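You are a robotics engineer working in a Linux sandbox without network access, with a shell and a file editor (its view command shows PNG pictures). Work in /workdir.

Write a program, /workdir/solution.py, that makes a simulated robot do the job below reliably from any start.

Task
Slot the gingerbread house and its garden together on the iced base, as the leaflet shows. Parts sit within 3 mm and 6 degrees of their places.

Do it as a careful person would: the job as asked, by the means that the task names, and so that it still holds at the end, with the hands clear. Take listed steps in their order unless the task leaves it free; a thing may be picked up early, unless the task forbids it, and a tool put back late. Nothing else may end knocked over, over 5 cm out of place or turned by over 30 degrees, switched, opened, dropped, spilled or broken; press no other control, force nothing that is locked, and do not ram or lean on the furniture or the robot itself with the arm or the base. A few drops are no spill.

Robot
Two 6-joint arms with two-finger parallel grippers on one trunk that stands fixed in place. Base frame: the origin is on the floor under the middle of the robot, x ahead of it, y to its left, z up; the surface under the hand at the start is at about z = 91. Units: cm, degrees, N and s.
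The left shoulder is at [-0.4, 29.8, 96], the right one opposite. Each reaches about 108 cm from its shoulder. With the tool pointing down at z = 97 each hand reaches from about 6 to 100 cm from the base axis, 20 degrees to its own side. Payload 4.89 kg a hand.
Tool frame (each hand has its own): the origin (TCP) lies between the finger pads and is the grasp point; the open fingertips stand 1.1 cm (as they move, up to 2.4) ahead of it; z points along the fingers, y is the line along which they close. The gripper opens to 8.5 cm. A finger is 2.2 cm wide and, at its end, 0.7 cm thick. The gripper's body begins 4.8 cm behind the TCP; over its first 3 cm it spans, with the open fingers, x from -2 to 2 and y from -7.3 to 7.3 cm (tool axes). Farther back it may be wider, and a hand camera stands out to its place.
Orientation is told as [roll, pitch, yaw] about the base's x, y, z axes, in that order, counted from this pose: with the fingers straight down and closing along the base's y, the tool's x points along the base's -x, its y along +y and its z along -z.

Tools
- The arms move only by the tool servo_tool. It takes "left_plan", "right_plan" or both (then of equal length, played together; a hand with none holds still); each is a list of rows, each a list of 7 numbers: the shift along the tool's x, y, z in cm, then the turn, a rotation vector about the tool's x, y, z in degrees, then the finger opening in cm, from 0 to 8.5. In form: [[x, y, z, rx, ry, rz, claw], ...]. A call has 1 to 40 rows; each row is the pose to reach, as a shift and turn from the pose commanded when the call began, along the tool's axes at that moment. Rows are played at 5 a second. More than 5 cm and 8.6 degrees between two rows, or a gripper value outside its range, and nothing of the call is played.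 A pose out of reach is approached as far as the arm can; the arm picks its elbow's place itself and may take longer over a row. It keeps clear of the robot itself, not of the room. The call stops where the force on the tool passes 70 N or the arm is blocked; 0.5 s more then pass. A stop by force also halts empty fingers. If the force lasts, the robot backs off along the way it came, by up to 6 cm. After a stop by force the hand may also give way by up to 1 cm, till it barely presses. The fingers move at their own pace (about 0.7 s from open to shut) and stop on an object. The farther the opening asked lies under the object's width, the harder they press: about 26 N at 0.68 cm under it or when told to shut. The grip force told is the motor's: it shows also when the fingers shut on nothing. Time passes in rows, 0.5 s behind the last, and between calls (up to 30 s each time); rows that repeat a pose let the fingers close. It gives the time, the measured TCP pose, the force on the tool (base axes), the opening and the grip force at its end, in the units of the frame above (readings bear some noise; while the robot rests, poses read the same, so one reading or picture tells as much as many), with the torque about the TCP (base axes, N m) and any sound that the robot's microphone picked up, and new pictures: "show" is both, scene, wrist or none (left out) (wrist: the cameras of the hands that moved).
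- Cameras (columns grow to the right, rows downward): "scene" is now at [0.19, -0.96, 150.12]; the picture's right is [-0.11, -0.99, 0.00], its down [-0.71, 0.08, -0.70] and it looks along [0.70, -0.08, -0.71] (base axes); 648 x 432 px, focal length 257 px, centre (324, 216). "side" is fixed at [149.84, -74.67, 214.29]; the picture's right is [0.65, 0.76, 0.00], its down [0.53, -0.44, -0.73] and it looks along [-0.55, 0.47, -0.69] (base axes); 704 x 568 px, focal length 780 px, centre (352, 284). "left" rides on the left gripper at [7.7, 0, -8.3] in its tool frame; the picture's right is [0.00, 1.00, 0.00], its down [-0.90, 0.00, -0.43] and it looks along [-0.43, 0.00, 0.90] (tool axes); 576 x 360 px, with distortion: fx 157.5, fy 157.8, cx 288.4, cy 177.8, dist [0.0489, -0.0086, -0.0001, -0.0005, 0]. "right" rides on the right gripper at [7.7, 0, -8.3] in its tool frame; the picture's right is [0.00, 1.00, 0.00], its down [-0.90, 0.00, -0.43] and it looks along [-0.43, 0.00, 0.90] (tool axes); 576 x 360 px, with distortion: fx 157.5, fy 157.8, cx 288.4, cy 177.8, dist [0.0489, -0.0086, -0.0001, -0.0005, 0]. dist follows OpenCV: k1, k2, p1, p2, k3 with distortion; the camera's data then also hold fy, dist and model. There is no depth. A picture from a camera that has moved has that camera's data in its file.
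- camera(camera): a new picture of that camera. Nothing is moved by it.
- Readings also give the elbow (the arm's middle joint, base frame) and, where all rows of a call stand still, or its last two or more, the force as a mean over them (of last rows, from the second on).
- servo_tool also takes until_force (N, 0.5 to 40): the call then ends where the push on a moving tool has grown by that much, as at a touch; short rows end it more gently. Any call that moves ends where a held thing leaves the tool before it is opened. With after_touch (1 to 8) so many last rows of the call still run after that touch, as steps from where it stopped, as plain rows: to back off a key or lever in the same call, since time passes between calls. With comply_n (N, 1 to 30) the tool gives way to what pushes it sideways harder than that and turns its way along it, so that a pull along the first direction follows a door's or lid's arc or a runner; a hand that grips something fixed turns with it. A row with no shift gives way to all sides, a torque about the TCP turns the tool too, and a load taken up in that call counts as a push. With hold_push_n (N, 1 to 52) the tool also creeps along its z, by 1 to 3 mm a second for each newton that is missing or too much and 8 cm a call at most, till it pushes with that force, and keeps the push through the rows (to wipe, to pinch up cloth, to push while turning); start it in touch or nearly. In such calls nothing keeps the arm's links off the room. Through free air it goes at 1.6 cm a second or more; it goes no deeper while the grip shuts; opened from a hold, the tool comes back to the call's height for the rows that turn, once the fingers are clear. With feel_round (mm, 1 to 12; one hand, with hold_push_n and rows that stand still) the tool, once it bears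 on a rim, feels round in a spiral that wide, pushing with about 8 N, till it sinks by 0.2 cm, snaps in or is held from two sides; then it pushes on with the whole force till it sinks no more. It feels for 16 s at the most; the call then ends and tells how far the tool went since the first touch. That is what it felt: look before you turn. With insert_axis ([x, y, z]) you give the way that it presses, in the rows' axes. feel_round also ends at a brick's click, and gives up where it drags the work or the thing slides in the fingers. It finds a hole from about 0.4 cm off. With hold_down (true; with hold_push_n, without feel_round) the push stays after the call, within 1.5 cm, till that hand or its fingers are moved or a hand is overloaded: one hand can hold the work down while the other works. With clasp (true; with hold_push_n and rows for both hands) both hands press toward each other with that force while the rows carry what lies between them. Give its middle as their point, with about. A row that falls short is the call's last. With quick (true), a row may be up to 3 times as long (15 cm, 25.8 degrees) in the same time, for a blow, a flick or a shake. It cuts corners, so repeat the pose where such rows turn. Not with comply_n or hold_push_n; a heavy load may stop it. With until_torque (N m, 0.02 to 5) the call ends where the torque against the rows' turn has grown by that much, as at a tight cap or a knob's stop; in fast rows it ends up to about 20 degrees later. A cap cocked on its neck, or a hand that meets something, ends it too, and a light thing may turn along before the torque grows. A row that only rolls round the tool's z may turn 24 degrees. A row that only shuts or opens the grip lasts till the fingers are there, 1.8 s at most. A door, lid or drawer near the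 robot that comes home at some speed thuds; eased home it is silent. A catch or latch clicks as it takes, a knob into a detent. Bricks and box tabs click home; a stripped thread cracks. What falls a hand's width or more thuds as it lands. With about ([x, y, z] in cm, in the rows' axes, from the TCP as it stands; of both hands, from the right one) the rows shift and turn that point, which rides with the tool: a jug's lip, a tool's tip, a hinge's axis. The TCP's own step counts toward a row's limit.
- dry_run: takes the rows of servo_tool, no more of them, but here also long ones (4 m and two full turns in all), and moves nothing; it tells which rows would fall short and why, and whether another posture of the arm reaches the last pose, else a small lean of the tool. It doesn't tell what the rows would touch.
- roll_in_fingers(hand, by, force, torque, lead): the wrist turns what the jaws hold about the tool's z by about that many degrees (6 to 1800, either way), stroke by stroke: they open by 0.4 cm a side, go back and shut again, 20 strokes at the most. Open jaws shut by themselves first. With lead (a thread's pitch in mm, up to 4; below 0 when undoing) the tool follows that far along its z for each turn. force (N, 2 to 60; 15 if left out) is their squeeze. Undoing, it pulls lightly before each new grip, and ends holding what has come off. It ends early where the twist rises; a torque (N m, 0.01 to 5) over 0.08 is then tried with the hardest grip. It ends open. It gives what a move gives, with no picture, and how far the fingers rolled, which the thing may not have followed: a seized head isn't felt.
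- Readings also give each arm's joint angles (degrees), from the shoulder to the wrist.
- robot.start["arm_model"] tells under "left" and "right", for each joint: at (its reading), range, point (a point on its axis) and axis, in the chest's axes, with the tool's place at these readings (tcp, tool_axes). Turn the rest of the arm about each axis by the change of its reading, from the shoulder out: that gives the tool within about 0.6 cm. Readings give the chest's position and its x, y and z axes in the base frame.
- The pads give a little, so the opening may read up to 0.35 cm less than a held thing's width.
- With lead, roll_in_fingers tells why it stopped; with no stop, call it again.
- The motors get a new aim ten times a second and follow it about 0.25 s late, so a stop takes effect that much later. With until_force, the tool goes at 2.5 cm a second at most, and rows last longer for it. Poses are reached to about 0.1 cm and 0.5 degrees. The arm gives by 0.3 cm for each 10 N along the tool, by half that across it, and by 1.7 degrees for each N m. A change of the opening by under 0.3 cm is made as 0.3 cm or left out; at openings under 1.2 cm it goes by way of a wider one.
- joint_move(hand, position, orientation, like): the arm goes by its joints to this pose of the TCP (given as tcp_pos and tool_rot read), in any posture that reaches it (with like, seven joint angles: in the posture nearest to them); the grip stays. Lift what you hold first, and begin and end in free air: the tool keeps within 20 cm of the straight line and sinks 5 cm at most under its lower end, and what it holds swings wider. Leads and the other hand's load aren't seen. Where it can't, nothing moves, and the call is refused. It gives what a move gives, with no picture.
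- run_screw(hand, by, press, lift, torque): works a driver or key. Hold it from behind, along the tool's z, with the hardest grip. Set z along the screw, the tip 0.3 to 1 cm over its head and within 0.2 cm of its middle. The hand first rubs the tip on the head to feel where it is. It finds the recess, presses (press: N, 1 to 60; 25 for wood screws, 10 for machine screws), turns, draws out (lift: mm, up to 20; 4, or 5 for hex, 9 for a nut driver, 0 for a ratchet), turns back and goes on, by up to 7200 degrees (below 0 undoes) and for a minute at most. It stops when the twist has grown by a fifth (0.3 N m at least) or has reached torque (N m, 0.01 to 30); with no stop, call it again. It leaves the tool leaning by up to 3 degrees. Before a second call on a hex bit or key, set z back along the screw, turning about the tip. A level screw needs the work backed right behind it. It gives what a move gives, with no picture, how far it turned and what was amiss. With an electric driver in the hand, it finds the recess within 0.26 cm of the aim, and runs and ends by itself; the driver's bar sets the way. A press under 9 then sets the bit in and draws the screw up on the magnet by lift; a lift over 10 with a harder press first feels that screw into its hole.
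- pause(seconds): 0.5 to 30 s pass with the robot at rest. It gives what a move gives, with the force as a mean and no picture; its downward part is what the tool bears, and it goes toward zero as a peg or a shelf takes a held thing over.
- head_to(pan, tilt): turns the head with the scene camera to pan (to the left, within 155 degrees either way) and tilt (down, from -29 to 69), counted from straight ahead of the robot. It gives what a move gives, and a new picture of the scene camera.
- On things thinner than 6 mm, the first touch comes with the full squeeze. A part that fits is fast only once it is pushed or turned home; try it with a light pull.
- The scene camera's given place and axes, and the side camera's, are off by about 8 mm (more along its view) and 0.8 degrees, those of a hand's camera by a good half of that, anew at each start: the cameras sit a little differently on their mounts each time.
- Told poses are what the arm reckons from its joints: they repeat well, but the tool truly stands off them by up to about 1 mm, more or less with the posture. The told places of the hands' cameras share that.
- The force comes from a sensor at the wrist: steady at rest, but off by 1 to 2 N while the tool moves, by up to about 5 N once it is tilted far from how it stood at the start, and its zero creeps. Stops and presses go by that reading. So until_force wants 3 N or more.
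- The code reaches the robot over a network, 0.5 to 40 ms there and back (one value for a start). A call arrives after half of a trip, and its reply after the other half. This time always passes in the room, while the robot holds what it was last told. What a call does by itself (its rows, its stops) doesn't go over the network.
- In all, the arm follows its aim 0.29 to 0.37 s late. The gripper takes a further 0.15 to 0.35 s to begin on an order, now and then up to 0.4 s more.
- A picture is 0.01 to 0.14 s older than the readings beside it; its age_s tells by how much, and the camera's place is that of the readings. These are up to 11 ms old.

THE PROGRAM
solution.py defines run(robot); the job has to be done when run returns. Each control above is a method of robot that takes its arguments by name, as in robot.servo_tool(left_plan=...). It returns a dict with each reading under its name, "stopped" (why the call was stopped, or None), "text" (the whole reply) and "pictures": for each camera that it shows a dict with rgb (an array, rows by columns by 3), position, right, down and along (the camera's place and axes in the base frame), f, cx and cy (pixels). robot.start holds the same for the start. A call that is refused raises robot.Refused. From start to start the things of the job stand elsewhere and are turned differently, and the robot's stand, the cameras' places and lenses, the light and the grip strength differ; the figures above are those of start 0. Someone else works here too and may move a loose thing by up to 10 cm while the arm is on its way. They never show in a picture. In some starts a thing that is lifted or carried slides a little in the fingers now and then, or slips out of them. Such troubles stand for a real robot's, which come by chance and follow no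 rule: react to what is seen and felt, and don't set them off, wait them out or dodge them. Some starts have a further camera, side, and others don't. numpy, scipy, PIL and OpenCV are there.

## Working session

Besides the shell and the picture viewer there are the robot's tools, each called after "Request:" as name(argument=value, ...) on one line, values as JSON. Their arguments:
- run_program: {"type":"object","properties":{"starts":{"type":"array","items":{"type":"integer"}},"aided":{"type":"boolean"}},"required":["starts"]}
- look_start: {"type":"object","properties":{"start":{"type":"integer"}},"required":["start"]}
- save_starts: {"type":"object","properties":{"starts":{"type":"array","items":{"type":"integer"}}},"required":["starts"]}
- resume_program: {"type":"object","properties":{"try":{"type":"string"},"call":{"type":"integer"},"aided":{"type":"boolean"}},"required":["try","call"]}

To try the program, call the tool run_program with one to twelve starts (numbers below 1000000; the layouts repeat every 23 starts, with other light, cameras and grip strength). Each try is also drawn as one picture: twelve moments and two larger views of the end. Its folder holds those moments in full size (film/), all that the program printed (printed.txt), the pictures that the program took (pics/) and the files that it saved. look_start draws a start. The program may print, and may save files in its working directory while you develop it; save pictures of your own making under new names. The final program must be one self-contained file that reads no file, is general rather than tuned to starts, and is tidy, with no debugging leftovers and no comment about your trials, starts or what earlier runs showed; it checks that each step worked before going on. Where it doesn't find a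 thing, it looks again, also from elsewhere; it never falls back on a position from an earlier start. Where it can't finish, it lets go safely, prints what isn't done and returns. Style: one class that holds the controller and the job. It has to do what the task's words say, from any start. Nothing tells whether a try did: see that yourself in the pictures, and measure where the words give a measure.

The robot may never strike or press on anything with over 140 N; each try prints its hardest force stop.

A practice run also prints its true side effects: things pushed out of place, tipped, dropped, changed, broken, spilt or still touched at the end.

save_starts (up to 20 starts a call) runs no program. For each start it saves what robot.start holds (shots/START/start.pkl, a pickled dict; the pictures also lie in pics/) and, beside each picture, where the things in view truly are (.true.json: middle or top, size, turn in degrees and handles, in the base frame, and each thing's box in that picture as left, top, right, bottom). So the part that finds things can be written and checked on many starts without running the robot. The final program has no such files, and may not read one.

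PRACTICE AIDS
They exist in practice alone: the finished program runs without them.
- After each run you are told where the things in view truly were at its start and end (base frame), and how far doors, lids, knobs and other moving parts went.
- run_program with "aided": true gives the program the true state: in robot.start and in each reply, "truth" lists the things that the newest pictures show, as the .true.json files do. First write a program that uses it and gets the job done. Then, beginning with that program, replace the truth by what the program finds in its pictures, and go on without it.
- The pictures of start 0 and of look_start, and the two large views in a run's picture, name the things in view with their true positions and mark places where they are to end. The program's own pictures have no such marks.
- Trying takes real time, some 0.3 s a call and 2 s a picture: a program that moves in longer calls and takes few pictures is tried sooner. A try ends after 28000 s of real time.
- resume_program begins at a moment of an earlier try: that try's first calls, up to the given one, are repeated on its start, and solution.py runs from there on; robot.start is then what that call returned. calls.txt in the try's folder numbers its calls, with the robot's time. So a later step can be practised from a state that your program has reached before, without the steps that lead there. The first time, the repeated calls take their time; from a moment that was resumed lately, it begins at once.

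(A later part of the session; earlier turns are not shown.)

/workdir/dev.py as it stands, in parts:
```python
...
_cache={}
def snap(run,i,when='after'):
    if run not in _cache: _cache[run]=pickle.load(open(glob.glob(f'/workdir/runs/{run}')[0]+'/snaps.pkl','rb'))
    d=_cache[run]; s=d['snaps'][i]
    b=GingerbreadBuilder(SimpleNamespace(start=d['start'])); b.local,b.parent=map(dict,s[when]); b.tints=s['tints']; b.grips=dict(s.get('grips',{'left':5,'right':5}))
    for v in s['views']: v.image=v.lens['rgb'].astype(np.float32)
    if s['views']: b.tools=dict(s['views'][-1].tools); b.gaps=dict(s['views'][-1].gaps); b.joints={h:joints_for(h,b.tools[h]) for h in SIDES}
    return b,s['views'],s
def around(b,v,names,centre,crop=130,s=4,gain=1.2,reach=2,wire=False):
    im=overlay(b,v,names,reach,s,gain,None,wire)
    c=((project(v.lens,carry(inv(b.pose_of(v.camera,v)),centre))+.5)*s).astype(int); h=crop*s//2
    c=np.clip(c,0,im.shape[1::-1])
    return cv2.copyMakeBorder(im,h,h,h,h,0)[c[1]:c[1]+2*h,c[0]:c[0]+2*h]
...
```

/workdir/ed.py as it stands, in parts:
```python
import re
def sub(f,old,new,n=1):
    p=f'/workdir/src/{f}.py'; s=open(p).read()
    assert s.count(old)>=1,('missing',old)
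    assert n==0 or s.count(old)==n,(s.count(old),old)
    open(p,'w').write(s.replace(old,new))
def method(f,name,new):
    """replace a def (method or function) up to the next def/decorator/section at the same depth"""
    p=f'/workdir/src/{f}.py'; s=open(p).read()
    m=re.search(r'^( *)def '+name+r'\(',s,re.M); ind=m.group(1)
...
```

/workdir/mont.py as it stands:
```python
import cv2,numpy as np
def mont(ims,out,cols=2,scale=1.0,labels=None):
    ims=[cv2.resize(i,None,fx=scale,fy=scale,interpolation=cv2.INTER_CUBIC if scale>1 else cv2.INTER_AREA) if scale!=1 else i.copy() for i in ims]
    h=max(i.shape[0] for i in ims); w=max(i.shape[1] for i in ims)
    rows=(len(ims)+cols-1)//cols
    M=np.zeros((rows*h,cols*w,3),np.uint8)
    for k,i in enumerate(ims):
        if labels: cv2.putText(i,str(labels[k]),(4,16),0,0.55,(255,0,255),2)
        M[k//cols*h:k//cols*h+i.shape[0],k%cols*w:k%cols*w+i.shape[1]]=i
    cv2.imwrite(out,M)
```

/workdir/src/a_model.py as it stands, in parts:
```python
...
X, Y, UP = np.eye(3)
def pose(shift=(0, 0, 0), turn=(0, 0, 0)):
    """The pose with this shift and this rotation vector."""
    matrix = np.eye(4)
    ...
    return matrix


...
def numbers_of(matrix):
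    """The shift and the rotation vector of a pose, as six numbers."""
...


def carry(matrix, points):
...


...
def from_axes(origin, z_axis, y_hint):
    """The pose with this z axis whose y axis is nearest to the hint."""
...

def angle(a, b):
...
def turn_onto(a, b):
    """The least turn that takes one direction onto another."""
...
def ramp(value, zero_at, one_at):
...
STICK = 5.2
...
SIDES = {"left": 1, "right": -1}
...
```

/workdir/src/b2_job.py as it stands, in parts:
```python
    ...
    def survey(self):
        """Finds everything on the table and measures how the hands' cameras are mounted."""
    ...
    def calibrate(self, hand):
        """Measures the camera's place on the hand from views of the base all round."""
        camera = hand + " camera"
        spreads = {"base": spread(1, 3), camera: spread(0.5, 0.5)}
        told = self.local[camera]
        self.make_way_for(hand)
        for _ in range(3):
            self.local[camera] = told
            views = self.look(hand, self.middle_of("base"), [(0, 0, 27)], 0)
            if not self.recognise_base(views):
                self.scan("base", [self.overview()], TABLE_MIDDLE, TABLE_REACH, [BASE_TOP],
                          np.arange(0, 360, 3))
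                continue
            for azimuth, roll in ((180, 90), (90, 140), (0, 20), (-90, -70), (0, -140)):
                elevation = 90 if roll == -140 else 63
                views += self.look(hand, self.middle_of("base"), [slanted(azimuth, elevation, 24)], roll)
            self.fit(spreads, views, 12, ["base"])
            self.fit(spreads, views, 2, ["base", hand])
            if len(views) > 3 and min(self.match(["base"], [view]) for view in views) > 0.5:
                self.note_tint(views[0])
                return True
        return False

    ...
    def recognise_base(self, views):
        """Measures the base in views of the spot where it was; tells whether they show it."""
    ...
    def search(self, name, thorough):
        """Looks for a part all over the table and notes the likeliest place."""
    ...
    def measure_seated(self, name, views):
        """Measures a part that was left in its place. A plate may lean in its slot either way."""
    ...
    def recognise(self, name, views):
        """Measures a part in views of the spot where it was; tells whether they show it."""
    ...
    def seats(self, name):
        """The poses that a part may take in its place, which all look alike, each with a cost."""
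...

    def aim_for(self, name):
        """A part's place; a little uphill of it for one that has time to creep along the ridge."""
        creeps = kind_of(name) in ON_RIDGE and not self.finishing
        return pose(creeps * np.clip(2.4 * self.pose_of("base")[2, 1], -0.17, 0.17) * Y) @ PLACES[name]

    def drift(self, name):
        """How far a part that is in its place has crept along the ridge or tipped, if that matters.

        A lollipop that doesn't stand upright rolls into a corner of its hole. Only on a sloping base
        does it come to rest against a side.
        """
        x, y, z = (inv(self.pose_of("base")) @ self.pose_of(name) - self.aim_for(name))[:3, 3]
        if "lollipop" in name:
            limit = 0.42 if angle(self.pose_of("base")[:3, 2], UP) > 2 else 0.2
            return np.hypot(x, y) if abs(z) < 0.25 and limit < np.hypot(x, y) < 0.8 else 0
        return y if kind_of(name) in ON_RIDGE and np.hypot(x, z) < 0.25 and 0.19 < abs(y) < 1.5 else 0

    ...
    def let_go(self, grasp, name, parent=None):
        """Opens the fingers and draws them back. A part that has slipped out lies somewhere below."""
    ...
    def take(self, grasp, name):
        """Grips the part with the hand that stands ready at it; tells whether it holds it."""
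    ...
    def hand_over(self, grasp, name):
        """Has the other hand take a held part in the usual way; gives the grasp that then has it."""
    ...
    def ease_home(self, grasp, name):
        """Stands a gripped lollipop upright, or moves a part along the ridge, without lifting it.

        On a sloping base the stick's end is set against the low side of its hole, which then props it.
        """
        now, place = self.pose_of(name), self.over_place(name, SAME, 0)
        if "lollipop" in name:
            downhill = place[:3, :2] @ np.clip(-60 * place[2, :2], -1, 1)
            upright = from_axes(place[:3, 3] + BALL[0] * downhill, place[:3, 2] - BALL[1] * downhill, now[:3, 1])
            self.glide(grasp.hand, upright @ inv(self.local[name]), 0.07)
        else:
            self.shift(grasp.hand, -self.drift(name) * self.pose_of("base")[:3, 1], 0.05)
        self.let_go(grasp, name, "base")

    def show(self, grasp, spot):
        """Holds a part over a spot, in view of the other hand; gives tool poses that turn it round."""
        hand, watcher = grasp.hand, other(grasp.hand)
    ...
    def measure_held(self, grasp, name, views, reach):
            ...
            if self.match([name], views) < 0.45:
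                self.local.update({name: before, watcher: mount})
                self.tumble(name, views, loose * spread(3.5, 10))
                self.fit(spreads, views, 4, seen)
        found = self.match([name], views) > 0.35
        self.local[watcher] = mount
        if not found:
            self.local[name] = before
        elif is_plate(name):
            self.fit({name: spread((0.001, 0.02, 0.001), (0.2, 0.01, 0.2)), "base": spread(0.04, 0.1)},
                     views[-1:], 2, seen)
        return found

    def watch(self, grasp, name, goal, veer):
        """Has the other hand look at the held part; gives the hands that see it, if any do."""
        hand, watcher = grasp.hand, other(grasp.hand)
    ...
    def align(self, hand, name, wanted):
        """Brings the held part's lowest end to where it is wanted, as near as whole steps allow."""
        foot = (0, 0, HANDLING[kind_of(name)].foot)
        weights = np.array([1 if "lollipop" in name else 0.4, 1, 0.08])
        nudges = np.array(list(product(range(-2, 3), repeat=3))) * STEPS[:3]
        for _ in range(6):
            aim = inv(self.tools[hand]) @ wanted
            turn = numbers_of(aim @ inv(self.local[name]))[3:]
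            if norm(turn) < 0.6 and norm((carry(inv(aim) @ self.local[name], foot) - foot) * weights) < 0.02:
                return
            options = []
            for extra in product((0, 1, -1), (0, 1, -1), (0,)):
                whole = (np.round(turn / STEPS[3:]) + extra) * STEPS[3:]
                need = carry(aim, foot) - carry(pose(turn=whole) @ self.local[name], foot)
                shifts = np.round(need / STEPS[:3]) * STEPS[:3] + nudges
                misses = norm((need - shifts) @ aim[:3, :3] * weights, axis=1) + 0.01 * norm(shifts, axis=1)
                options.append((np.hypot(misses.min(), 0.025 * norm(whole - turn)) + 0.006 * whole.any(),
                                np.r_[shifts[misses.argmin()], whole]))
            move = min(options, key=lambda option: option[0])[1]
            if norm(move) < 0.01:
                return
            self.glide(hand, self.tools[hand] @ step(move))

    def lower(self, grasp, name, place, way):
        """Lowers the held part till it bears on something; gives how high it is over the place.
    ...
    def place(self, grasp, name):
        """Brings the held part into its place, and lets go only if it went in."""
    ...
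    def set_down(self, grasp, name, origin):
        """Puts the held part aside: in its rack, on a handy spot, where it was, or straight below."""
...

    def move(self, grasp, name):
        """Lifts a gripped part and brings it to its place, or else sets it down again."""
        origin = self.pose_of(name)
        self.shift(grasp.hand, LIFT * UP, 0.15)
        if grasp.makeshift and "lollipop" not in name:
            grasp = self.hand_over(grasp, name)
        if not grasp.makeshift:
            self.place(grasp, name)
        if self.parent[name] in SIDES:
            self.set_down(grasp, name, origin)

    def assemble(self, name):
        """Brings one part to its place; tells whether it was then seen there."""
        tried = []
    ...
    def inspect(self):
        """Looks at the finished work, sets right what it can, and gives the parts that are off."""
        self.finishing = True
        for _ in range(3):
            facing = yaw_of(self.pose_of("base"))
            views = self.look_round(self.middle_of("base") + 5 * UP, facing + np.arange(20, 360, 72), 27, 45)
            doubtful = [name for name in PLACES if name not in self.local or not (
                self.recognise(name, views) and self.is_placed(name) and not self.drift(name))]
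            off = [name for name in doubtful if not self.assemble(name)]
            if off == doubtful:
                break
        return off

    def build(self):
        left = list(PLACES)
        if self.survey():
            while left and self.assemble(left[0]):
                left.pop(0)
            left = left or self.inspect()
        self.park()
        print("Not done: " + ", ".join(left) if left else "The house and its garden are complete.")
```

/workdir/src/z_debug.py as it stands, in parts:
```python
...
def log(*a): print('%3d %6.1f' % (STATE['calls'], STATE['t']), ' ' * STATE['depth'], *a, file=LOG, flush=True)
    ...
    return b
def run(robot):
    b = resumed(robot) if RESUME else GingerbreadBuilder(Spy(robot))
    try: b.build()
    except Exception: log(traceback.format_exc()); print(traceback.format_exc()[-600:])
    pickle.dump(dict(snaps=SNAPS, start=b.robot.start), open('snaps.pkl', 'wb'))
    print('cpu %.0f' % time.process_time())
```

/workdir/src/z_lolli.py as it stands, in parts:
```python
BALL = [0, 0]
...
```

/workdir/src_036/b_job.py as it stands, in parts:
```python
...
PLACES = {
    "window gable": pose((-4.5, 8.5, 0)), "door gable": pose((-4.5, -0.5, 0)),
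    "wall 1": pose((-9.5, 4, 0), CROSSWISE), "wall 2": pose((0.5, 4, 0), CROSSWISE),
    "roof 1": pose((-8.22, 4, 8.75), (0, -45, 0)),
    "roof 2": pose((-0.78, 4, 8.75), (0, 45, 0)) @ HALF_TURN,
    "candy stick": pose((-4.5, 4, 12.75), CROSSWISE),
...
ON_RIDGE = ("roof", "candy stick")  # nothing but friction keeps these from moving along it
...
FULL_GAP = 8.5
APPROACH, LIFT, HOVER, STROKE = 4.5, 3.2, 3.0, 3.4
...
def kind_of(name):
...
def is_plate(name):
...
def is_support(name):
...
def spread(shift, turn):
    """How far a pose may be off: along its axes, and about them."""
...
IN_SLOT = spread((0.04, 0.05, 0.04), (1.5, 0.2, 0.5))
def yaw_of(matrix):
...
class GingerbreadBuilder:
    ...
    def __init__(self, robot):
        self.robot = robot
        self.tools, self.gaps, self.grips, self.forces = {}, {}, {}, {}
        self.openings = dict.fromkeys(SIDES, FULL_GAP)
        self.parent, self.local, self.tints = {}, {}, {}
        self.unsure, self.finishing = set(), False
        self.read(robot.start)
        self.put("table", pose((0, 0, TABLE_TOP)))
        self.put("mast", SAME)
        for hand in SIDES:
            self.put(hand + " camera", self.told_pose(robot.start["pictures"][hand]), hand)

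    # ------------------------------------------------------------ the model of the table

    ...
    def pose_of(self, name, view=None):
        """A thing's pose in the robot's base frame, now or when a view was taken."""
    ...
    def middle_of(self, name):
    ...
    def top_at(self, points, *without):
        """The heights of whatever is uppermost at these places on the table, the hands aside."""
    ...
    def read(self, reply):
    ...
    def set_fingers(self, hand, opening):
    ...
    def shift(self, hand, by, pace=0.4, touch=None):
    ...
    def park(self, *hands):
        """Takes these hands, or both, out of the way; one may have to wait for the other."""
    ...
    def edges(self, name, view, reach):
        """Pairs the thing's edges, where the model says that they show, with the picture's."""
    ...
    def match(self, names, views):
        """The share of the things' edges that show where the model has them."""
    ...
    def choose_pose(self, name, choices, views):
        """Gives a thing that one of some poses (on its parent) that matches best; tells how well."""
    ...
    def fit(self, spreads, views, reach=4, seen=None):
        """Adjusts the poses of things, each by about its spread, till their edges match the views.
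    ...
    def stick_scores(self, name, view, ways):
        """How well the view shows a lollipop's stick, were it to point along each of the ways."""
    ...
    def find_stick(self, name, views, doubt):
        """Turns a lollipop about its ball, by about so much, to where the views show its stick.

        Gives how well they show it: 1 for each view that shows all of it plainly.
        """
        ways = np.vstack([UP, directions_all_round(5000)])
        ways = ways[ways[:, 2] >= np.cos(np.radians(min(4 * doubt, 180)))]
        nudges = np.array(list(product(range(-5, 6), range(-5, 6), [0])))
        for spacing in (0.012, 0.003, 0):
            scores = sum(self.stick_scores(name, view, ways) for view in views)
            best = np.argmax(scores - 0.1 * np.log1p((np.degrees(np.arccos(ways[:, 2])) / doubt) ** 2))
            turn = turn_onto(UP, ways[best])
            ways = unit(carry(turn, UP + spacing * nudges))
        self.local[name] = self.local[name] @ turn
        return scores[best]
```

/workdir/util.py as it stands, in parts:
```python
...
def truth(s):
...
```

```bash
cd /workdir && python3 - <<'E'
from ed import *
sub('b2_job','''            upright = from_axes(place[:3, 3] + BALL[0] * downhill, place[:3, 2] - BALL[1] * downhill, now[:3, 1])
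''','''            upright = from_axes(place[:3, 3], place[:3, 2] - 0.05 * downhill, now[:3, 1])
''')
sub('b2_job','limit = 0.42 if','limit = 0.46 if')
E
cat > t52.py <<'E'
from dev import *
import re
for run,rng in (('036_start3',None),('038_start3',None)):
    L=open(f'runs/{run}/log.txt').read().split('\n')
    items=[(float(l.split()[1]),int(re.search(r'recognise#(\d+)',l).group(1))) for l in L if 'recognise#' in l and 'off place' in l]
    items=[x for x in items if x[0]>1290]
    last=None;prev={}
    for t,i in items:
        if t==last: continue
        last=t
        b,v,s=snap(run,i); out=''
        for n in ('roof 1','roof 2','candy stick'):
            if b.parent.get(n)!='base': continue
            if n in prev: b.local[n]=prev[n]
            b.measure_seated(n,v); m=b.match([n],v)
            if m>.4: prev[n]=b.local[n]
            out+='%s y %.2f (%.2f)  '%(n,(b.local[n]-PLACES[n])[1,3],m)
        print(run,t,s['args'],out)
E
python3 t52.py
```

```text
036_start3 1478.0 ['candy stick'] roof 1 y -0.09 (0.84)  roof 2 y -0.19 (0.79)  candy stick y -0.12 (0.69)  
036_start3 1629.0 ['lower tree half 1'] roof 1 y 0.10 (0.87)  roof 2 y -0.12 (0.81)  candy stick y -0.02 (0.97)  
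036_start3 1761.5 ['lower tree half 2'] roof 1 y -0.06 (1.00)  roof 2 y -0.16 (0.87)  candy stick y 0.04 (0.88)  
036_start3 1914.2 ['pointed tree half 1'] roof 1 y -0.01 (0.85)  roof 2 y -0.15 (0.69)  candy stick y -0.05 (0.59)  
036_start3 2076.6 ['pointed tree half 2'] roof 1 y 0.07 (0.76)  roof 2 y -0.11 (0.92)  candy stick y -0.04 (0.85)  
036_start3 2226.0 ['red lollipop'] roof 1 y -0.05 (0.93)  roof 2 y -0.13 (0.75)  candy stick y -0.05 (0.54)  
036_start3 2404.8 ['yellow lollipop'] roof 1 y 0.05 (0.88)  roof 2 y -0.12 (1.00)  candy stick y 0.06 (0.73)  
036_start3 2538.6 ['fence 1'] roof 1 y 0.01 (0.82)  roof 2 y -0.07 (0.89)  candy stick y -0.01 (0.27)  
036_start3 2670.5 ['fence 2'] roof 1 y 0.04 (0.84)  roof 2 y -0.05 (0.80)  candy stick y 0.11 (0.48)  
036_start3 2694.6 ['window gable'] roof 1 y 0.04 (0.69)  roof 2 y -0.06 (0.71)  candy stick y 0.19 (0.71)  
036_start3 2743.7 ['candy stick'] roof 1 y 0.02 (0.71)  roof 2 y -0.07 (0.78)  candy stick y 0.19 (0.70)  
036_start3 2792.4 ['candy stick'] roof 1 y 0.06 (0.81)  roof 2 y -0.10 (0.76)  candy stick y 0.05 (0.75)  
036_start3 2816.6 ['window gable'] roof 1 y 0.06 (0.79)  roof 2 y -0.12 (0.71)  candy stick y 0.02 (0.71)  
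038_start3 2558.0 ['red lollipop'] roof 1 y -0.03 (0.93)  roof 2 y -0.06 (1.00)  candy stick y 0.07 (0.35)  
038_start3 2617.6 ['yellow lollipop'] roof 1 y 0.03 (1.00)  roof 2 y -0.06 (0.68)  candy stick y 0.12 (0.50)  
038_start3 2663.9 ['red lollipop'] roof 1 y 0.05 (0.92)  roof 2 y -0.03 (0.93)  candy stick y 0.17 (0.50)  
038_start3 2721.0 ['yellow lollipop'] roof 1 y 0.05 (0.87)  roof 2 y -0.04 (0.74)  candy stick y 0.16 (0.43)  
038_start3 2774.3 ['red lollipop'] roof 1 y 0.14 (0.97)  roof 2 y 0.04 (0.81)  candy stick y 0.24 (0.53)  
038_start3 2830.4 ['yellow lollipop'] roof 1 y 0.13 (0.93)  roof 2 y 0.05 (0.72)  candy stick y 0.34 (0.43)  
038_start3 2883.0 ['red lollipop'] roof 1 y 0.12 (0.92)  roof 2 y 0.06 (0.91)  candy stick y 0.41 (0.67)  
038_start3 2940.0 ['yellow lollipop'] roof 1 y 0.16 (0.89)  roof 2 y 0.03 (0.69)  candy stick y 0.42 (0.59)  
038_start3 2990.9 ['red lollipop'] roof 1 y 0.19 (0.96)  roof 2 y 0.09 (0.86)  candy stick y 0.47 (0.40)  
038_start3 3045.2 ['yellow lollipop'] roof 1 y 0.22 (0.73)  roof 2 y 0.08 (0.71)  candy stick y 0.54 (0.51)  
038_start3 3095.2 ['red lollipop'] roof 1 y 0.25 (1.00)  roof 2 y 0.11 (0.87)  candy stick y 0.64 (0.80)  
038_start3 3147.4 ['yellow lollipop'] roof 1 y 0.25 (0.67)  roof 2 y 0.09 (0.72)  candy stick y 0.61 (0.50)  
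038_start3 3197.0 ['red lollipop'] roof 1 y 0.23 (1.00)  roof 2 y 0.11 (0.87)  candy stick y 0.64 (0.80)  
038_start3 3219.1 ['yellow lollipop'] roof 1 y 0.24 (0.73)  roof 2 y 0.09 (0.72)  candy stick y 0.61 (0.52)  
```

```bash
cd /workdir && python3 - <<'E'
from ed import *
method('b2_job','measure_seated','''    def measure_seated(self, name, views):
        """Measures a part that was left in its place. A plate may lean in its slot either way."""
        left_at = self.local[name]
        seat = min((PLACES[name] @ seat for _, seat in self.seats(name)),
                   key=lambda seat: norm(seat - left_at))
        leans = (0, -2, 2, -4, 4, -6, 6, -8, 8) if is_support(name) else (0,)
        choices = [seat @ pose((0, 0, -0.6), (lean, 0, 0)) @ pose((0, 0, 0.6)) for lean in leans]
        share = self.choose_pose(name, [left_at, *choices], views)
        if "lollipop" in name:
            self.fit({name: spread(0.4, 0.01)}, views, 7)
            ball, tip = self.local[name][:3, 3], carry(seat, (0, 0, -STICK))
            self.local[name] = pose(ball) @ turn_onto(UP, ball - tip)
        elif is_plate(name) and share > 0.5:
            self.fit({name: IN_SLOT}, views, 2)
        else:
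            in_slot = self.local[name]
            self.fit({name: spread(0.3, 3)}, views, 4)
            if is_plate(name) and self.match([name], views) < share + 0.2:
                self.local[name] = in_slot
''')
E
cat > t53.py <<'E'
from dev import *
for run,i in (('036_start16',148),('036_start16',174),('036_start16',180),('036_start16',212)):
    b,v,s=snap(run,i,'before'); n=s['args'][0]
    b.recognise_base(v)
    seat=min((PLACES[n]@t for _,t in b.seats(n)),key=lambda t:norm(t-b.local[n]))
    b.local[n]=seat; m0=b.match([n],v); cnt=[ (e.count if (e:=b.edges(n,x,2)) else 0) for x in v]
    b.fit({n:spread(0.3,3)},v,4); m1=b.match([n],v); o1=numbers_of(inv(seat)@b.local[n])
    b.local[n]=seat; b.measure_seated(n,v)
    print(n,m0,cnt,m1,o1,numbers_of(inv(seat)@b.local[n]),b.match([n],v))
b,v,s=snap('036_start16',148,'after'); b.local['wall 1']=seat
cv2.imwrite('pics/w.png',np.hstack([around(b,x,['wall 1'],b.middle_of('wall 1'),110,4,1.8) for x in v[:3]]))
E
python3 t53.py
```

```text
wall 1 0.38461538461538464 [0, 18, 18, 4, 25] 0.8360655737704918 [-0.04 -0.08  0.34  1.88  0.99  0.7 ] [-0.04 -0.08  0.34  1.88  0.99  0.7 ] 0.8360655737704918
wall 1 0.2222222222222222 [0, 17, 19] 0.9117647058823529 [ 0.02  0.05  0.16 -1.64  0.84  0.35] [ 0.02  0.05  0.16 -1.64  0.84  0.35] 0.9117647058823529
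wall 1 0.49230769230769234 [0, 18, 19, 5, 23] 0.8656716417910447 [-0.02 -0.09  0.41  1.31  0.52  0.64] [-0.02 -0.09  0.41  1.31  0.52  0.64] 0.8656716417910447
wall 1 0.578125 [0, 18, 20, 1, 25] 0.828125 [ 0.02 -0.05  0.31  1.4   0.24  0.5 ] [ 0.04 -0.01  0.01  1.38  0.14 -0.16] 0.7966101694915254
```

View /workdir/pics/w.png

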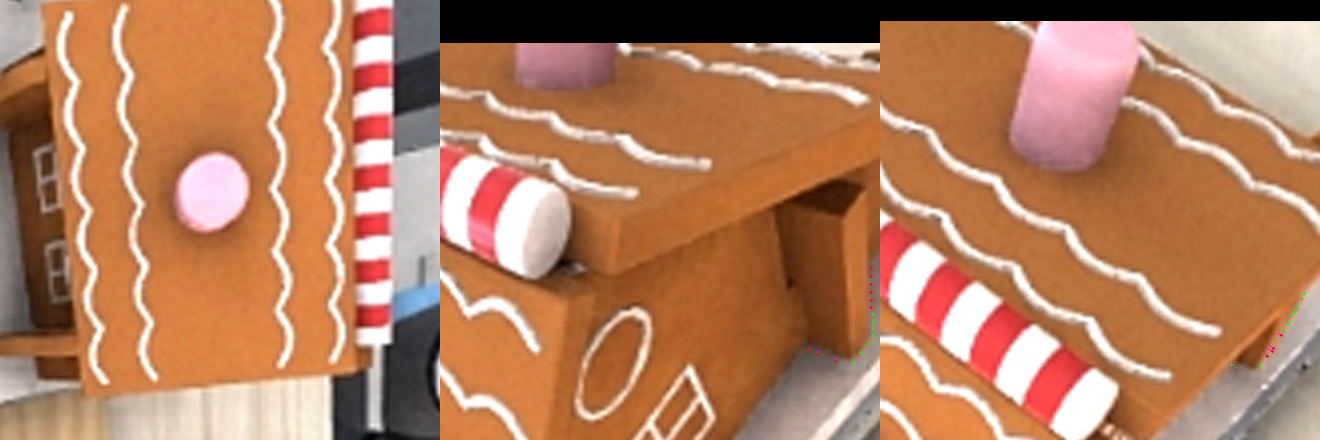

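```bash
cd /workdir && python3 - <<'E'
from ed import *
sub('b2_job','''        elif is_plate(name) and share > 0.5:
            self.fit({name: IN_SLOT}, views, 2)
        else:
            in_slot = self.local[name]
            self.fit({name: spread(0.3, 3)}, views, 4)
            if is_plate(name) and self.match([name], views) < share + 0.2:
                self.local[name] = in_slot
''','''        elif is_plate(name):
            self.fit({name: IN_SLOT}, views, 2)
            if share < 0.5 and self.match([name], views) < 0.6:
                self.fit({name: spread(0.3, 3)}, views, 4)
        else:
            self.fit({name: spread(0.3, 3)}, views, 4)
''')
sub('b_job','''        self.unsure, self.finishing = set(), False
''','''        self.unsure, self.eased, self.finishing = set(), [], False
''')
method('b2_job','aim_for','''    def aim_for(self, name):
        """A part's place; a little uphill of it for one that has time to creep along the ridge."""
        uphill = np.clip(2.4 * self.pose_of("base")[2, 1], -0.17, 0.17) * (kind_of(name) in ON_RIDGE)
        return pose(uphill * (0.35 if self.finishing else 1) * Y) @ PLACES[name]
''')
sub('b2_job','''        if "lollipop" in name:
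            limit = 0.46 if angle(self.pose_of("base")[:3, 2], UP) > 2 else 0.2
''','''        if "lollipop" in name:
            limit = 0.46 if angle(self.pose_of("base")[:3, 2], UP) > 2 or self.eased.count(name) > 5 else 0.2
''')
sub('b2_job','''        self.let_go(grasp, name, "base")

    def show(''','''        self.let_go(grasp, name, "base")
        self.eased.append(name)

    def show(''')
sub('b2_job','''        for _ in range(3):
            facing =''','''        for _ in range(6):
            facing =''')
sub('b2_job','''            off = [name for name in doubtful if not self.assemble(name)]
''','''            doubtful.sort(key=lambda name: kind_of(name) in ON_RIDGE)  # other work shakes these along
            off = [name for name in doubtful if not self.assemble(name)]
''')
E
python3 t53.py
```

```text
wall 1 0.38461538461538464 [0, 18, 18, 4, 25] 0.8360655737704918 [-0.04 -0.08  0.34  1.88  0.99  0.7 ] [ 0.03 -0.03  0.02  2.08  0.1  -0.13] 0.6666666666666666
wall 1 0.2222222222222222 [0, 17, 19] 0.9117647058823529 [ 0.02  0.05  0.16 -1.64  0.84  0.35] [ 0.03  0.05  0.01 -1.33  0.02  0.02] 0.7837837837837838
wall 1 0.49230769230769234 [0, 18, 19, 5, 23] 0.8656716417910447 [-0.02 -0.09  0.41  1.31  0.52  0.64] [ 0.03 -0.    0.02  1.71  0.12 -0.43] 0.6521739130434783
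wall 1 0.578125 [0, 18, 20, 1, 25] 0.828125 [ 0.02 -0.05  0.31  1.4   0.24  0.5 ] [ 0.04 -0.01  0.01  1.38  0.14 -0.16] 0.7966101694915254
```

```bash
cd /workdir && cat > t54.py <<'E'
import glob,re,numpy as np,sys
for d in sorted(glob.glob('runs/'+(sys.argv[1] if len(sys.argv)>1 else '0[23]*'))):
    try: L=open(d+'/log.txt').read().split('\n')
    except Exception: continue
    last={}
    for l in L:
        m=re.search(r'recognise(_base)?#\d+ (.*?) ?True mid \[([^]]*)\]',l)
        t=re.search(r'(take|drag) (.*?) (left|right)',l)
        if t: last.pop(t.group(2),None)
        if m:
            n=m.group(2) or 'base'; p=np.array(m.group(3).split(),float)
            if n in last and np.linalg.norm(p-last[n])>1.0: print(d[5:],l.split()[0],n,last[n],p)
            last[n]=p
        if 'recognise' in l and ' False' in l: print(d[5:],' '.join(l.split())[:90])
E
python3 t54.py | grep -v "^02[0-68]\|^03[1245]" | head -50
```

```text
027_start14 66 210.3 recognise#15 red lollipop False mid [ 53.61 -32.59 91.5 ] yaw 0.0 tilt 0.0 [0.03,
029_start11 72 red lollipop [ 84.64 -12.59  96.32] [ 84.68 -14.59  94.22]
029_start11 550 red lollipop [ 84.68 -14.59  94.22] [ 84.6  -12.86  97.2 ]
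029_start13 577 yellow lollipop [ 75.64 -23.79  94.17] [ 75.58 -25.06  94.79]
029_start13 614 yellow lollipop [ 75.58 -25.06  94.79] [37.52 16.27 92.03]
029_start4 303 roof 2 [57.03 41.63 93.46] [58.48 40.04 94.67]
029_start4 573 red lollipop [82.7  -5.89 92.6 ] [41.78 -2.12 91.93]
029_start5 21 base [53.17  9.41 92.74] [51.88  9.53 93.49]
029_start6 21 base [60.14  9.68 92.7 ] [61.06  9.04 92.87]
029_start9 21 base [43.73 -3.23 92.31] [43.46 -3.17 93.75]
030_start11 79 red lollipop [ 84.81 -12.63  96.71] [ 84.7  -14.61  94.24]
030_start11 552 red lollipop [ 84.7  -14.61  94.24] [ 84.63 -12.77  97.06]
030_start11 581 1973.1 recognise#115 red lollipop False off place [-0.31 0.02 -0.75 -0.25 -3.99 0. ] [
030_start11 587 1988.2 recognise#117 red lollipop False off place [-0.71 0.03 -1.16 -0.48 -9.91 0. ] [
030_start11 593 2007.1 recognise#119 red lollipop False off place [ 0.33 0.22 -0.46 -2.6 4.02 0. ] [0.
030_start11 975 3094.7 recognise#190 fence 2 False mid [ 72.45 -29.31 95.94] yaw 90.7 tilt 41.7 [0.3, 
030_start11 1008 3199.1 recognise#195 fence 2 False mid [93.56 10.02 95.3 ] yaw 86.2 tilt 93.4 [0.29, 
030_start11 1034 fence 2 [93.69 10.29 95.11] [92.48  9.74 95.52]
030_start11 1040 fence 2 [92.48  9.74 95.52] [93.68 10.02 95.12]
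030_start11 1048 3320.8 recognise#202 fence 2 False mid [92.5 9.71 95.71] yaw -157.1 tilt 84.3 [0.35, 
030_start11 1081 3424.9 recognise#207 fence 2 False mid [92.48 9.68 96.18] yaw -153.4 tilt 95.2 [0.44,
030_start11 1108 3508.1 recognise#210 fence 2 False mid [92.36 9.81 95.79] yaw -1.6 tilt 89.9 [0.35, 0
030_start11 1135 3591.7 recognise#213 fence 2 False mid [92.35 9.75 95.47] yaw 4.9 tilt 90.7 [0.2, 0.3
030_start5 21 base [53.18  9.43 92.74] [51.87  9.55 93.49]
030_start9 21 base [43.7  -3.24 92.31] [43.44 -3.17 93.75]
036_start11 85 red lollipop [ 84.21 -12.74  96.78] [ 84.76 -14.54  94.22]
036_start11 99 yellow lollipop [ 69.15 -40.44  95.98] [ 68.81 -38.32  94.25]
036_start11 607 red lollipop [ 84.76 -14.54  94.22] [ 84.65 -12.74  97.01]
036_start16 21 base [52.51 13.29 93.27] [53.58 13.31 93.01]
036_start2 22 base [68.45  2.03 93.09] [68.86  0.79 92.97]
036_start21 122 base [50.19 -3.11 94.52] [49.93 -2.72 93.37]
036_start3 20 base [44.05 16.72 92.65] [44.35 16.65 93.74]
036_start6 21 base [60.16  9.69 92.7 ] [61.04  9.   92.87]
```

```bash
cd /workdir && cat > t55.py <<'E'
import glob,re,numpy as np,sys
from util import truth
for d in sorted(glob.glob('runs/0[23]*')):
    try: L=open(d+'/log.txt').read().split('\n')
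    except Exception: continue
    s=int(d.split('start')[1]); T=truth(s); got={}; taken=set()
    for l in L:
        m=re.search(r'recognise(_base)?#\d+ (.*?) ?True mid \[([^]]*)\]',l)
        t=re.search(r'(take|drag) (.*?) (left|right)',l)
        if t: taken.add(t.group(2))
        if m and m.group(2) not in taken: got[m.group(2) or 'base']=np.array(m.group(3).split(),float)
    if not any('calibrate' in l for l in L): continue
    for n,p in got.items():
        c=[np.array(t['centre']) for t in T if n.rstrip(' 12') in t['name']]
        if c and min(np.linalg.norm(x-p) for x in c)>1.2: print(d[5:],n,p,c)
E
python3 t55.py; ./lg 036_start21 112 135 | cut -c1-140; grep recognise_base runs/036_start21/log.txt | awk '$1>=110 && $1<=130' | cut -c1-130
```

```text
024_start20 red lollipop [48.02  1.79 91.84] [array([ 69.4, -15.3,  94.2])]
024_start8 red lollipop [70.14  7.68 95.49] [array([ 78.5, -24.5,  94.2])]
024_start8 yellow lollipop [37.04  4.07 91.93] [array([48.1,  9.6, 93. ])]
029_start11 red lollipop [ 84.6  -12.86  97.2 ] [array([ 84.8, -14.6,  94.2])]
029_start13 yellow lollipop [37.52 16.27 92.03] [array([ 75.9, -23.7,  94.2])]
029_start4 roof 2 [58.47 40.   94.62] [array([57. , 41.7, 93.5]), array([ 50.5, -24.4,  93.5])]
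029_start4 red lollipop [41.78 -2.12 91.93] [array([82.7, -5.9, 92.6])]
030_start11 red lollipop [ 84.63 -12.77  97.06] [array([ 84.8, -14.6,  94.2])]
031_start12 base [56.92 13.72 93.45] [array([59.2, 13.2, 93.4])]
034_start15 red lollipop [ 79.59 -35.87  94.49] [array([ 79.7, -34.7,  94.2])]
034_start2 yellow lollipop [ 54.15 -13.44  92.93] [array([ 52.2, -11.9,  92.5])]
036_start11 red lollipop [ 84.65 -12.74  97.01] [array([ 84.8, -14.6,  94.2])]
114 set_fingers left ask 0.60 gap 0.68 grip 26.7 
114 take window gable left True gap 0.68 grip 26.7 lean 0 joints [-4. 28. 69. 97. 90. -87.] F [-0.28 0.41 0.29] 
117 travel right FAILED to [49.53 15.36 103.44] 
122 measure_held#32 window gable True slip [-0.03 0.01 -0.02 -0.12 -0.01 0.09] [0.33, 0.47, 0.66] 
125 measure_held#34 window gable True slip [-0.05 0. 0.1 -0.04 0.15 0.01] [0.77, 0.59] 
126 align left window gable foot [0.04 -0.04 -0.03] turn [0.07 0.11 -0.15] F [-0.43 0.13 -0.52] 
128 lower window gable height -0.02 F [-0.43 0.46 -0.37] grip 26.2 
132 let_go window gable base off place [0.02 -0.03 0.05 0.07 0.11 -0.15] 
132 place window gable True lean 0 joints [25. 19. 74. 93. 90. -56.] (5s)
122  409.4     recognise_base#31 True mid [49.93 -2.72 93.37] yaw -80.7 tilt 0.2 [0.9, 0.99, 0.98] 
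125  415.1     recognise_base#33 True mid [49.95 -2.72 93.35] yaw -80.7 tilt 0.2 [0.93, 1.0] 
```

```bash
cd /workdir && ./lg 036_start11 598 660 | grep -v "align\|measure_held.*True" | cut -c1-140; grep "base.*True" runs/031_start12/log.txt | awk '{print $1,$6,$7,$8,$9}' | tr -d '[]' | awk '{x=($2=="mid")?$3:$2; if (NR==1 || (x-p)^2>0.25) print; p=x}'; cat > t56.py <<'E'
from dev import *
import re
L=open('runs/036_start11/log.txt').read()
i=[int(x) for x in re.findall(r'recognise#(\d+) red lollipop True mid',L)][-1]
b,v,s=snap('036_start11',i); n='red lollipop'
ball=b.pose_of(n)[:3,3]; print(ball,b.pose_of(n)[:3,2])
cv2.imwrite('pics/w.png',np.hstack([around(b,x,[n],ball,130,3,1.3,wire=True) for x in v[:3]]))
b.local[n]=pose(ball); print([b.stick_scores(n,x,UP[None]) for x in v])
E
python3 t56.py; sed -n '/^ACROSS_STICK/,/^def solve/p' src/a_model.py
```

```text
600 recognise#115 pointed tree half 2 True off place [-0.01 0.03 -0.01 -0.3 0. 0. ] [0.75, 0.86, 0.78] 
600 assemble pointed tree half 2 ==== True (10s)
607 find_stick#117 red lollipop 1.49 [0.67 0.46 0.37] mid [84.65 -12.74 97.01] yaw 6.6 tilt 112.8 
607 recognise#118 red lollipop True mid [84.65 -12.74 97.01] yaw 6.6 tilt 112.8 [1.0, 1.0, 0.92] 
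613 set_fingers right ask 1.95 gap 2.16 grip 7.5 
613 take red lollipop right True gap 2.16 grip 7.5 lean 30 joints [1. 44. 59. 107. 60. -82.] F [1.19 1.66 -1.2 ] 
615 look left NONE at [43. -21. 98.] 
616 look left NONE at [37. 27. 98.] 
632 find_stick#119 red lollipop 4.11 [0.58 0.36 0.56 0.46 0.66 0.69 0.79] [-1.01 0.37 2.57 18.59 111.48 -8.46] 
632 measure_stick red lollipop True at [69.99 0.01 100.19] way [0.5 -0.02 0.86] (21s)
645 lower red lollipop height -0.06 F [1.42 1.52 0.97] grip 7.3 
648 let_go red lollipop base off place [0.01 0.02 -0.06 -0.02 -0.02 0.27] 
648 place red lollipop True lean 28 joints [8. 10. 95. 94. 64. -120.] (23s)
655 recognise#125 red lollipop True off place [-0.04 0.35 -0. -3.82 -0.49 0. ] [1.0, 0.9, 1.0] 
655 assemble red lollipop ==== True (27s)
6 58.83 13.68 93. 
20 59.5 12.73 93.15 yaw
868 56.91 13.73 93.42 yaw
[ 84.8  -14.57  96.23] [ 0.08 -0.92 -0.39]
[array([0.23]), array([0.]), array([0.72])]
ACROSS_STICK = np.linspace(-0.7, 0.7, 15)


def project(lens, points):
    """Array coordinates (column, row) of points that are given in the camera's frame."""
    depth = np.maximum(points[..., 2], 1e-3)
    x, y = points[..., 0] / depth, points[..., 1] / depth
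    k1, k2, p1, p2, _ = lens.get("dist", np.zeros(5))
    square = np.minimum(x * x + y * y, 5)
    scale = 1 + square * (k1 + k2 * square)
    column = x * scale + 2 * p1 * x * y + p2 * (square + 2 * x * x)
    row = y * scale + p1 * (square + 2 * y * y) + 2 * p2 * x * y
    return np.stack([lens["cx"] + lens["f"] * column,
                     lens["cy"] + lens.get("fy", lens["f"]) * row], -1) - 0.5


def sample(image, pixels):
    """The image's values at a two-dimensional array of pixels; 0 outside it."""
    pixels = np.clip(pixels, -9, 9999).astype(np.float32)
    return cv2.remap(image, pixels[..., 0], pixels[..., 1], cv2.INTER_LINEAR)


def colour_maps(image):
    """For each telling colour, how much each pixel looks like it (0 to 1)."""
    logs = np.log(cv2.GaussianBlur(image, (0, 0), 0.7) + 4)
    warm, sunny = logs[..., 0] - logs[..., 1], logs[..., 1] - logs[..., 2]
    light = logs[..., 1] - np.percentile(logs[..., 1], 90)
    around = cv2.morphologyEx(logs, cv2.MORPH_CLOSE, np.ones((13, 13)))
    white = ramp(around[..., 0] - around[..., 2], 0.3, 0.15) * ramp(
        around[..., 1] - np.percentile(logs[..., 1], 90), -0.7, -0.4)

    def without_icing(share):
        return cv2.morphologyEx(share, cv2.MORPH_CLOSE, np.ones((7, 7)))

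    return {
        "ginger": without_icing(ramp(warm, 0.28, 0.42) * ramp(sunny - 0.35 * warm, 0, 0.15)
                                * ramp(sunny - warm, 0.75, 0.5)),
        "green": without_icing(ramp(warm, -0.15, -0.4) * ramp(sunny, 0.2, 0.4)),
        "pink": ramp(warm, 0.1, 0.2) * ramp(warm, 0.7, 0.5) * ramp(sunny, 0.08, -0.02)
        * ramp(light, -1.3, -0.9),
        "red": ramp(warm, 0.4, 0.7) * ramp(sunny - 0.35 * warm, 0.1, -0.05),
        "yellow": ramp(sunny - warm, 0.4, 0.7) * ramp(warm, -0.05, 0.08) * ramp(light, -1.4, -1),
        "hole": ramp(around[..., 1] - logs[..., 1], 0.12, 0.6) * white,
        "white": white * ramp(around[..., 1] - logs[..., 1], 0.3, 0.1)}


def find_edges(image, pixels, normals, colours, reach):
    """Looks along each normal for the step from the first of its two colours to the second.

    Gives how far from the pixel the step lies, and whether there is one.
    """
    half = int(np.clip(reach, 3, 7))
    places = np.arange(-2 * reach - 7, 2 * reach + 8) / 2
    profiles = sample(image, pixels[:, None] + places[:, None] * normals[:, None])
    soften = np.eye(3) - 0.22
    expected = (LOG_COLOUR[colours[:, 1]] - LOG_COLOUR[colours[:, 0]]) @ soften
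    expected -= np.isin(colours, ANY_BRIGHTNESS).any(1, keepdims=True) * expected.mean(1, keepdims=True)
    size = norm(expected, axis=1, keepdims=True) + 1e-6
    sums = np.cumsum(np.log(profiles + 6) @ soften, axis=1)
    sums = np.concatenate([np.zeros_like(sums[:, :1]), sums], axis=1)
    at = np.arange(7, len(places) - 7)
    steps = (sums[:, at + half + 1] - sums[:, at + 1] - sums[:, at] + sums[:, at - half]) / half
    strength = np.where(size > 0.15, np.einsum("nmc,nc->nm", steps, expected) / size ** 2,
                        norm(steps, axis=2) / 0.12)
    peaks = np.zeros(strength.shape, bool)
    peaks[:, 1:-1] = (strength[:, 1:-1] >= strength[:, :-2]) & (strength[:, 1:-1] > strength[:, 2:])
    merit = peaks * np.minimum(strength, 0.8 + 0.1 * strength) * (1 - 0.4 * (places[at] / reach) ** 2)
    best = merit.argmax(1)
    rows = np.arange(len(best))
    window = profiles[rows[:, None], at[best][:, None] + np.arange(-5, 6)] ** GAMMA
    rises = np.maximum(np.einsum("nmc,nc->nm", np.diff(window, axis=1),
                                 window[:, -1] - window[:, 0]), 1e-6) ** 2
    offsets = places[at[best]] + rises @ np.linspace(-2.25, 2.25, 10) / rises.sum(1)
    return offsets, peaks[rows, best] & (strength[rows, best] > 0.25)


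def stick_patterns():
    """Orthogonal profiles across a stick: two for what lies behind it, two for its shading."""
    fine = np.linspace(-0.27, 0.27, 28)
    blur = np.exp(-0.5 * ((ACROSS_STICK[:, None] - fine) / 0.11) ** 2)
    return np.linalg.qr(np.c_[ACROSS_STICK ** 0, ACROSS_STICK, blur.sum(1), blur @ fine], "complete")[0]


def stick_likeness(profiles):
    """How much colour profiles look like that of a white stick, be it lit or in shade (0 to 1)."""
    power = ((np.swapaxes(profiles, -1, -2) @ stick_patterns()) ** 2).sum(-2)
    stick = power[..., 2:4].sum(-1)
    colourless = ramp(np.ptp(profiles[..., len(ACROSS_STICK) // 2, :], axis=-1), 0.45, 0.28)
    return colourless * stick / (stick + 0.5 * power[..., 1] + 4 * power[..., 4:].sum(-1) + 0.02)


def solve(errors, spread, start):
```

View /workdir/pics/w.png

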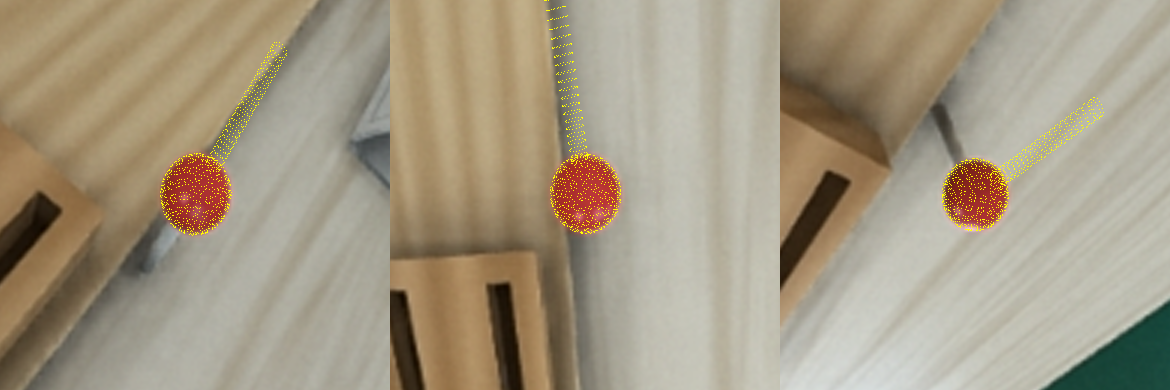

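```bash
cd /workdir && python3 - <<'E'
from ed import *
sub('b_job','''            scores = sum(self.stick_scores(name, view, ways) for view in views)
''','''            scores = sum(self.stick_scores(name, view, ways) for view in views)
            if self.parent[name] is None:  # the stick rests on something
                points = carry(self.local[name], np.vstack([-way * ways for way in (2.5, 4, STICK)]))
                scores -= ramp((points[:, 2] - self.top_at(points, name)).reshape(3, -1).min(0), 0.8, 1.8)
''')
E
cat > t57.py <<'E'
from dev import *
import re,dev
for d in sorted(glob.glob('runs/03[06]*')+glob.glob('runs/029*')+glob.glob('runs/034*')):
    run=d[5:]; L=open(d+'/log.txt').read(); T=truth(int(run.split('start')[1])); out=[]
    for n in ('red lollipop','yellow lollipop'):
        c=np.array([t['centre'] for t in T if t['name']==n][0])
        for i,p in re.findall(r'recognise#(\d+) %s True mid \[([^]]*)\]'%n,L):
            p=np.array(p.split(),float)
            if norm(p-c)>4: continue
            b,v,s=snap(run,int(i)); b.local[n]=pose(b.local[n][:3,3]); b.find_stick(n,v,180)
            e0,e1=norm(p-c),norm(b.middle_of(n)-c)
            if max(e0,e1)>0.4: out.append('%s#%s %.1f->%.1f'%(n[0],i,e0,e1))
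    print(run,out); dev._cache.clear()
E
python3 t57.py; ./lgs 031_start12 850 872
```

```text
029_start11 ['r#16 2.9->0.5', 'r#108 3.5->0.3']
029_start13 ['y#117 1.5->1.0']
029_start4 []
029_start5 []
029_start6 []
029_start9 []
030_start11 ['r#18 3.2->0.5', 'r#109 3.4->0.3']
030_start4 []
030_start5 ['r#123 0.4->0.4', 'r#126 0.4->0.4']
030_start9 []
034_start0 ['r#19 3.0->0.2', 'r#22 2.5->1.1', 'r#25 3.1->0.1']
034_start1 []
034_start10 []
034_start15 ['r#19 3.0->1.2', 'r#74 1.2->1.2']
034_start2 ['y#119 2.5->2.5', 'y#123 1.5->1.5', 'y#126 1.5->1.5']
036_start11 ['r#20 3.2->0.5', 'r#118 3.4->0.3', 'y#27 2.7->0.1']
036_start16 []
036_start2 ['r#116 1.5->1.5']
036_start21 []
036_start3 []
036_start6 []
854 rec_base#122 False mid [59.13 13.28 93.4 ] yaw -81.4 tilt 0.2 [0.0, 0.08, 0.02] 
854 measure_held#123 fence 2 False slip [-0. 0. -0. 0. -0. 0.] [0.04, 0.07, 0.41] 
863 rec_base#125 False mid [59.13 13.28 93.4 ] yaw -81.4 tilt 0.2 [0.0, 0.0, 0.02] 
863 measure_held#126 fence 2 False slip [-0. 0. -0. 0. -0. 0.] [0.07, 0.05, 0.33] 
```

```bash
cd /workdir && cat > t58.py <<'E'
from dev import *
for i in (122,125):
    b,v,s=snap('031_start12',i,'before'); print(b.recognise_base(v), b.middle_of('base'), yaw_of(b.pose_of('base')))
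E
python3 t58.py; ./lg 031_start12 800 853 | cut -c1-120 | tail -22
```

```text
True [56.94 13.76 93.42] -78.39765067797187
True [56.93 13.73 93.41] -78.35419559931766
800 tumble fence 1 0.53 mid [64.15 49.67 91.31] yaw 104.8 tilt 56.8 
800 recognise#112 fence 1 True mid [64.15 49.67 91.31] yaw 104.8 tilt 56.8 [0.0, 0.33, 0.2] 
801 travel left FAILED to [66.23 42.63 102.51] 
808 tumble fence 1 0.57 mid [47.14 52.23 91.08] yaw -57.5 tilt 45.3 
808 recognise#114 fence 1 True mid [47.14 52.23 91.08] yaw -57.5 tilt 45.3 [0.0, 0.57, 0.0] 
808 assemble fence 1 ==== False (30s)
815 recognise#115 fence 2 False off rack [0.14 0. -0.03 0.01 0.05 -0.04] [0.09, 0.0, 0.06] 
825 locate_board True [61.25 42.69 92.19 -0.01 0.01 -78.51] 
831 recognise#117 fence 2 True off rack [0.01 0. -0.02 0.03 0.06 0.1 ] [0.81, 0.83, 0.97] 
836 set_fingers right ask 0.60 gap 0.76 grip 3.8 
836 take fence 2 right True gap 0.76 grip 3.8 lean 0 joints [10. 29. 79. 108. 90. -91.] F [0.61 1.11 0.1 ] 
840 set_fingers right ask 0.60 gap 0.76 grip 6.8 
840 DROP fence 2 [57.19 4.1 99.28]
840 travel right FAILED to [50.2 10.78 102.22] 
849 recognise_base#119 False mid [59.13 13.28 93.4 ] yaw -81.4 tilt 0.2 [0.0, 0.07, 0.01] 
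849 measure_held#120 fence 2 False slip [-0. 0. -0. 0. -0. 0.] [0.04, 0.1, 0.41] 
```

```bash
cd /workdir && python3 - <<'E'
from ed import *
method('b2_job','move','''    def move(self, grasp, name):
        """Lifts a gripped part and brings it to its place, or else sets it down again."""
        origin = self.pose_of(name)
        try:
            self.shift(grasp.hand, LIFT * UP, 0.15)
            if grasp.makeshift and "lollipop" not in name:
                grasp = self.hand_over(grasp, name)
            if not grasp.makeshift:
                self.place(grasp, name)
        finally:
            if self.parent[name] in SIDES:
                self.set_down(grasp, name, origin)
''')
method('b2_job','build','''    def build(self):
        """Follows the leaflet step by step, and ends with the hands empty and clear."""
        left = list(PLACES)
        try:
            if self.survey():
                while left and self.assemble(left[0]):
                    left.pop(0)
                left = left or self.inspect()
        except Exception as error:
            print(f"The work broke off: {error!r}")
            left = left or ["the last look"]
            for hand in SIDES:
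                self.set_fingers(hand, max(self.openings[hand], self.gaps[hand] + 1.2 * (self.grips[hand] > 1)))
        self.park()
        print("Not done: " + ", ".join(left) if left else "The house and its garden are complete.")
''')
sub('b2_job','''            for hand in SIDES:
                self.set_fingers(hand, max(self.openings[hand], self.gaps[hand] + 1.2 * (self.grips[hand] > 1)))
''','''            for hand in SIDES:
                if self.grips[hand] > 1:
                    self.set_fingers(hand, min(self.gaps[hand] + 1.2, FULL_GAP))
''')
sub('z_debug','''def run(robot):''','''for _n in ('survey', 'assemble', 'inspect'):
    def _wrap(inner):
        def outer(self, *a):
            try: return inner(self, *a)
            except Exception: log('EXCEPTION', traceback.format_exc()); raise
        return outer
    setattr(GingerbreadBuilder, _n, _wrap(getattr(GingerbreadBuilder, _n)))
def run(robot):''')
E
cat > tri <<'E'
#!/bin/bash
# tri RUNPREFIX : triage
for d in runs/$1_*; do r=$(basename $d); echo "== $r tilt $(grep 'calibrate right' $d/log.txt | awk '{print $NF}' | head -1) $(tail -1 $d/log.txt | awk '{print $1,$2}') $(head -1 $d/printed.txt | cut -c1-60)"
./lg $r | grep "STOP\|SHORT\|REFUSED\|EXCEPT\|set_down\|drag\|assemble.*False\|take.*False\|place .* False\|NO GRASP\|ease_home\|hand_over\|lower.*height \([1-9]\|0\.[4-9]\)" | sed 's/ joints.*//; s/off place.*//; s/ F \[.*//; s/stopped in row [0-9]* //; s/; the commanded.*//; s/lower tree half/LT/; s/pointed tree half/PT/; s/ lollipop//; s/ mid.*//' | cut -c1-70 | tr '\n' ';' | sed 's/ *;/; /g'; echo; done
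E
chmod +x tri; ./mk; ./tri 036
```

```text
== 036_start11 tilt 4.4 801 2709.9 The house and its garden are complete.
114 place window gable False lean 0; 120 set_down window gable off rack [-0.02 -0.08 0.14 -0.27 -0.16 -0.05; 132 place window gable False lean 0; 138 set_down window gable off rack [0.03 -0.02 0.08 -0.07 -0.06 -0.15]; 350 STOP (left hand): the held thing left the tool; 350 place roof 2 False lean 7; 350 lower roof 2 height 5.69; 352 set_down roof 2; 
== 036_start16 tilt 0.1 764 2676.8 The house and its garden are complete.

== 036_start2 tilt 0.1 773 2622.8 The house and its garden are complete.
527 reach_for red NO GRASP; 533 drag red right; 579 lower red height 1.14; 591 lower red height 1.13; 597 lower red height 1.12; 725 take fence 2 right False gap 1.80 grip 0.1 lean 0; 
== 036_start21 tilt 0.1 759 2652.4 The house and its garden are complete.
309 STOP (left hand): the held thing left the tool; 309 place roof 2 False lean 22; 309 lower roof 2 height 4.40; 311 set_down roof 2; 
== 036_start3 tilt 3.2 830 2816.6 The house and its garden are complete.
379 STOP (right hand): the held thing left the tool; 379 place candy stick False lean 2; 379 lower candy stick height 10.52; 381 set_down candy stick; 689 lower yellow height 1.24; 
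== 036_start6 tilt 0.0 734 2494.8 The house and its garden are complete.
```

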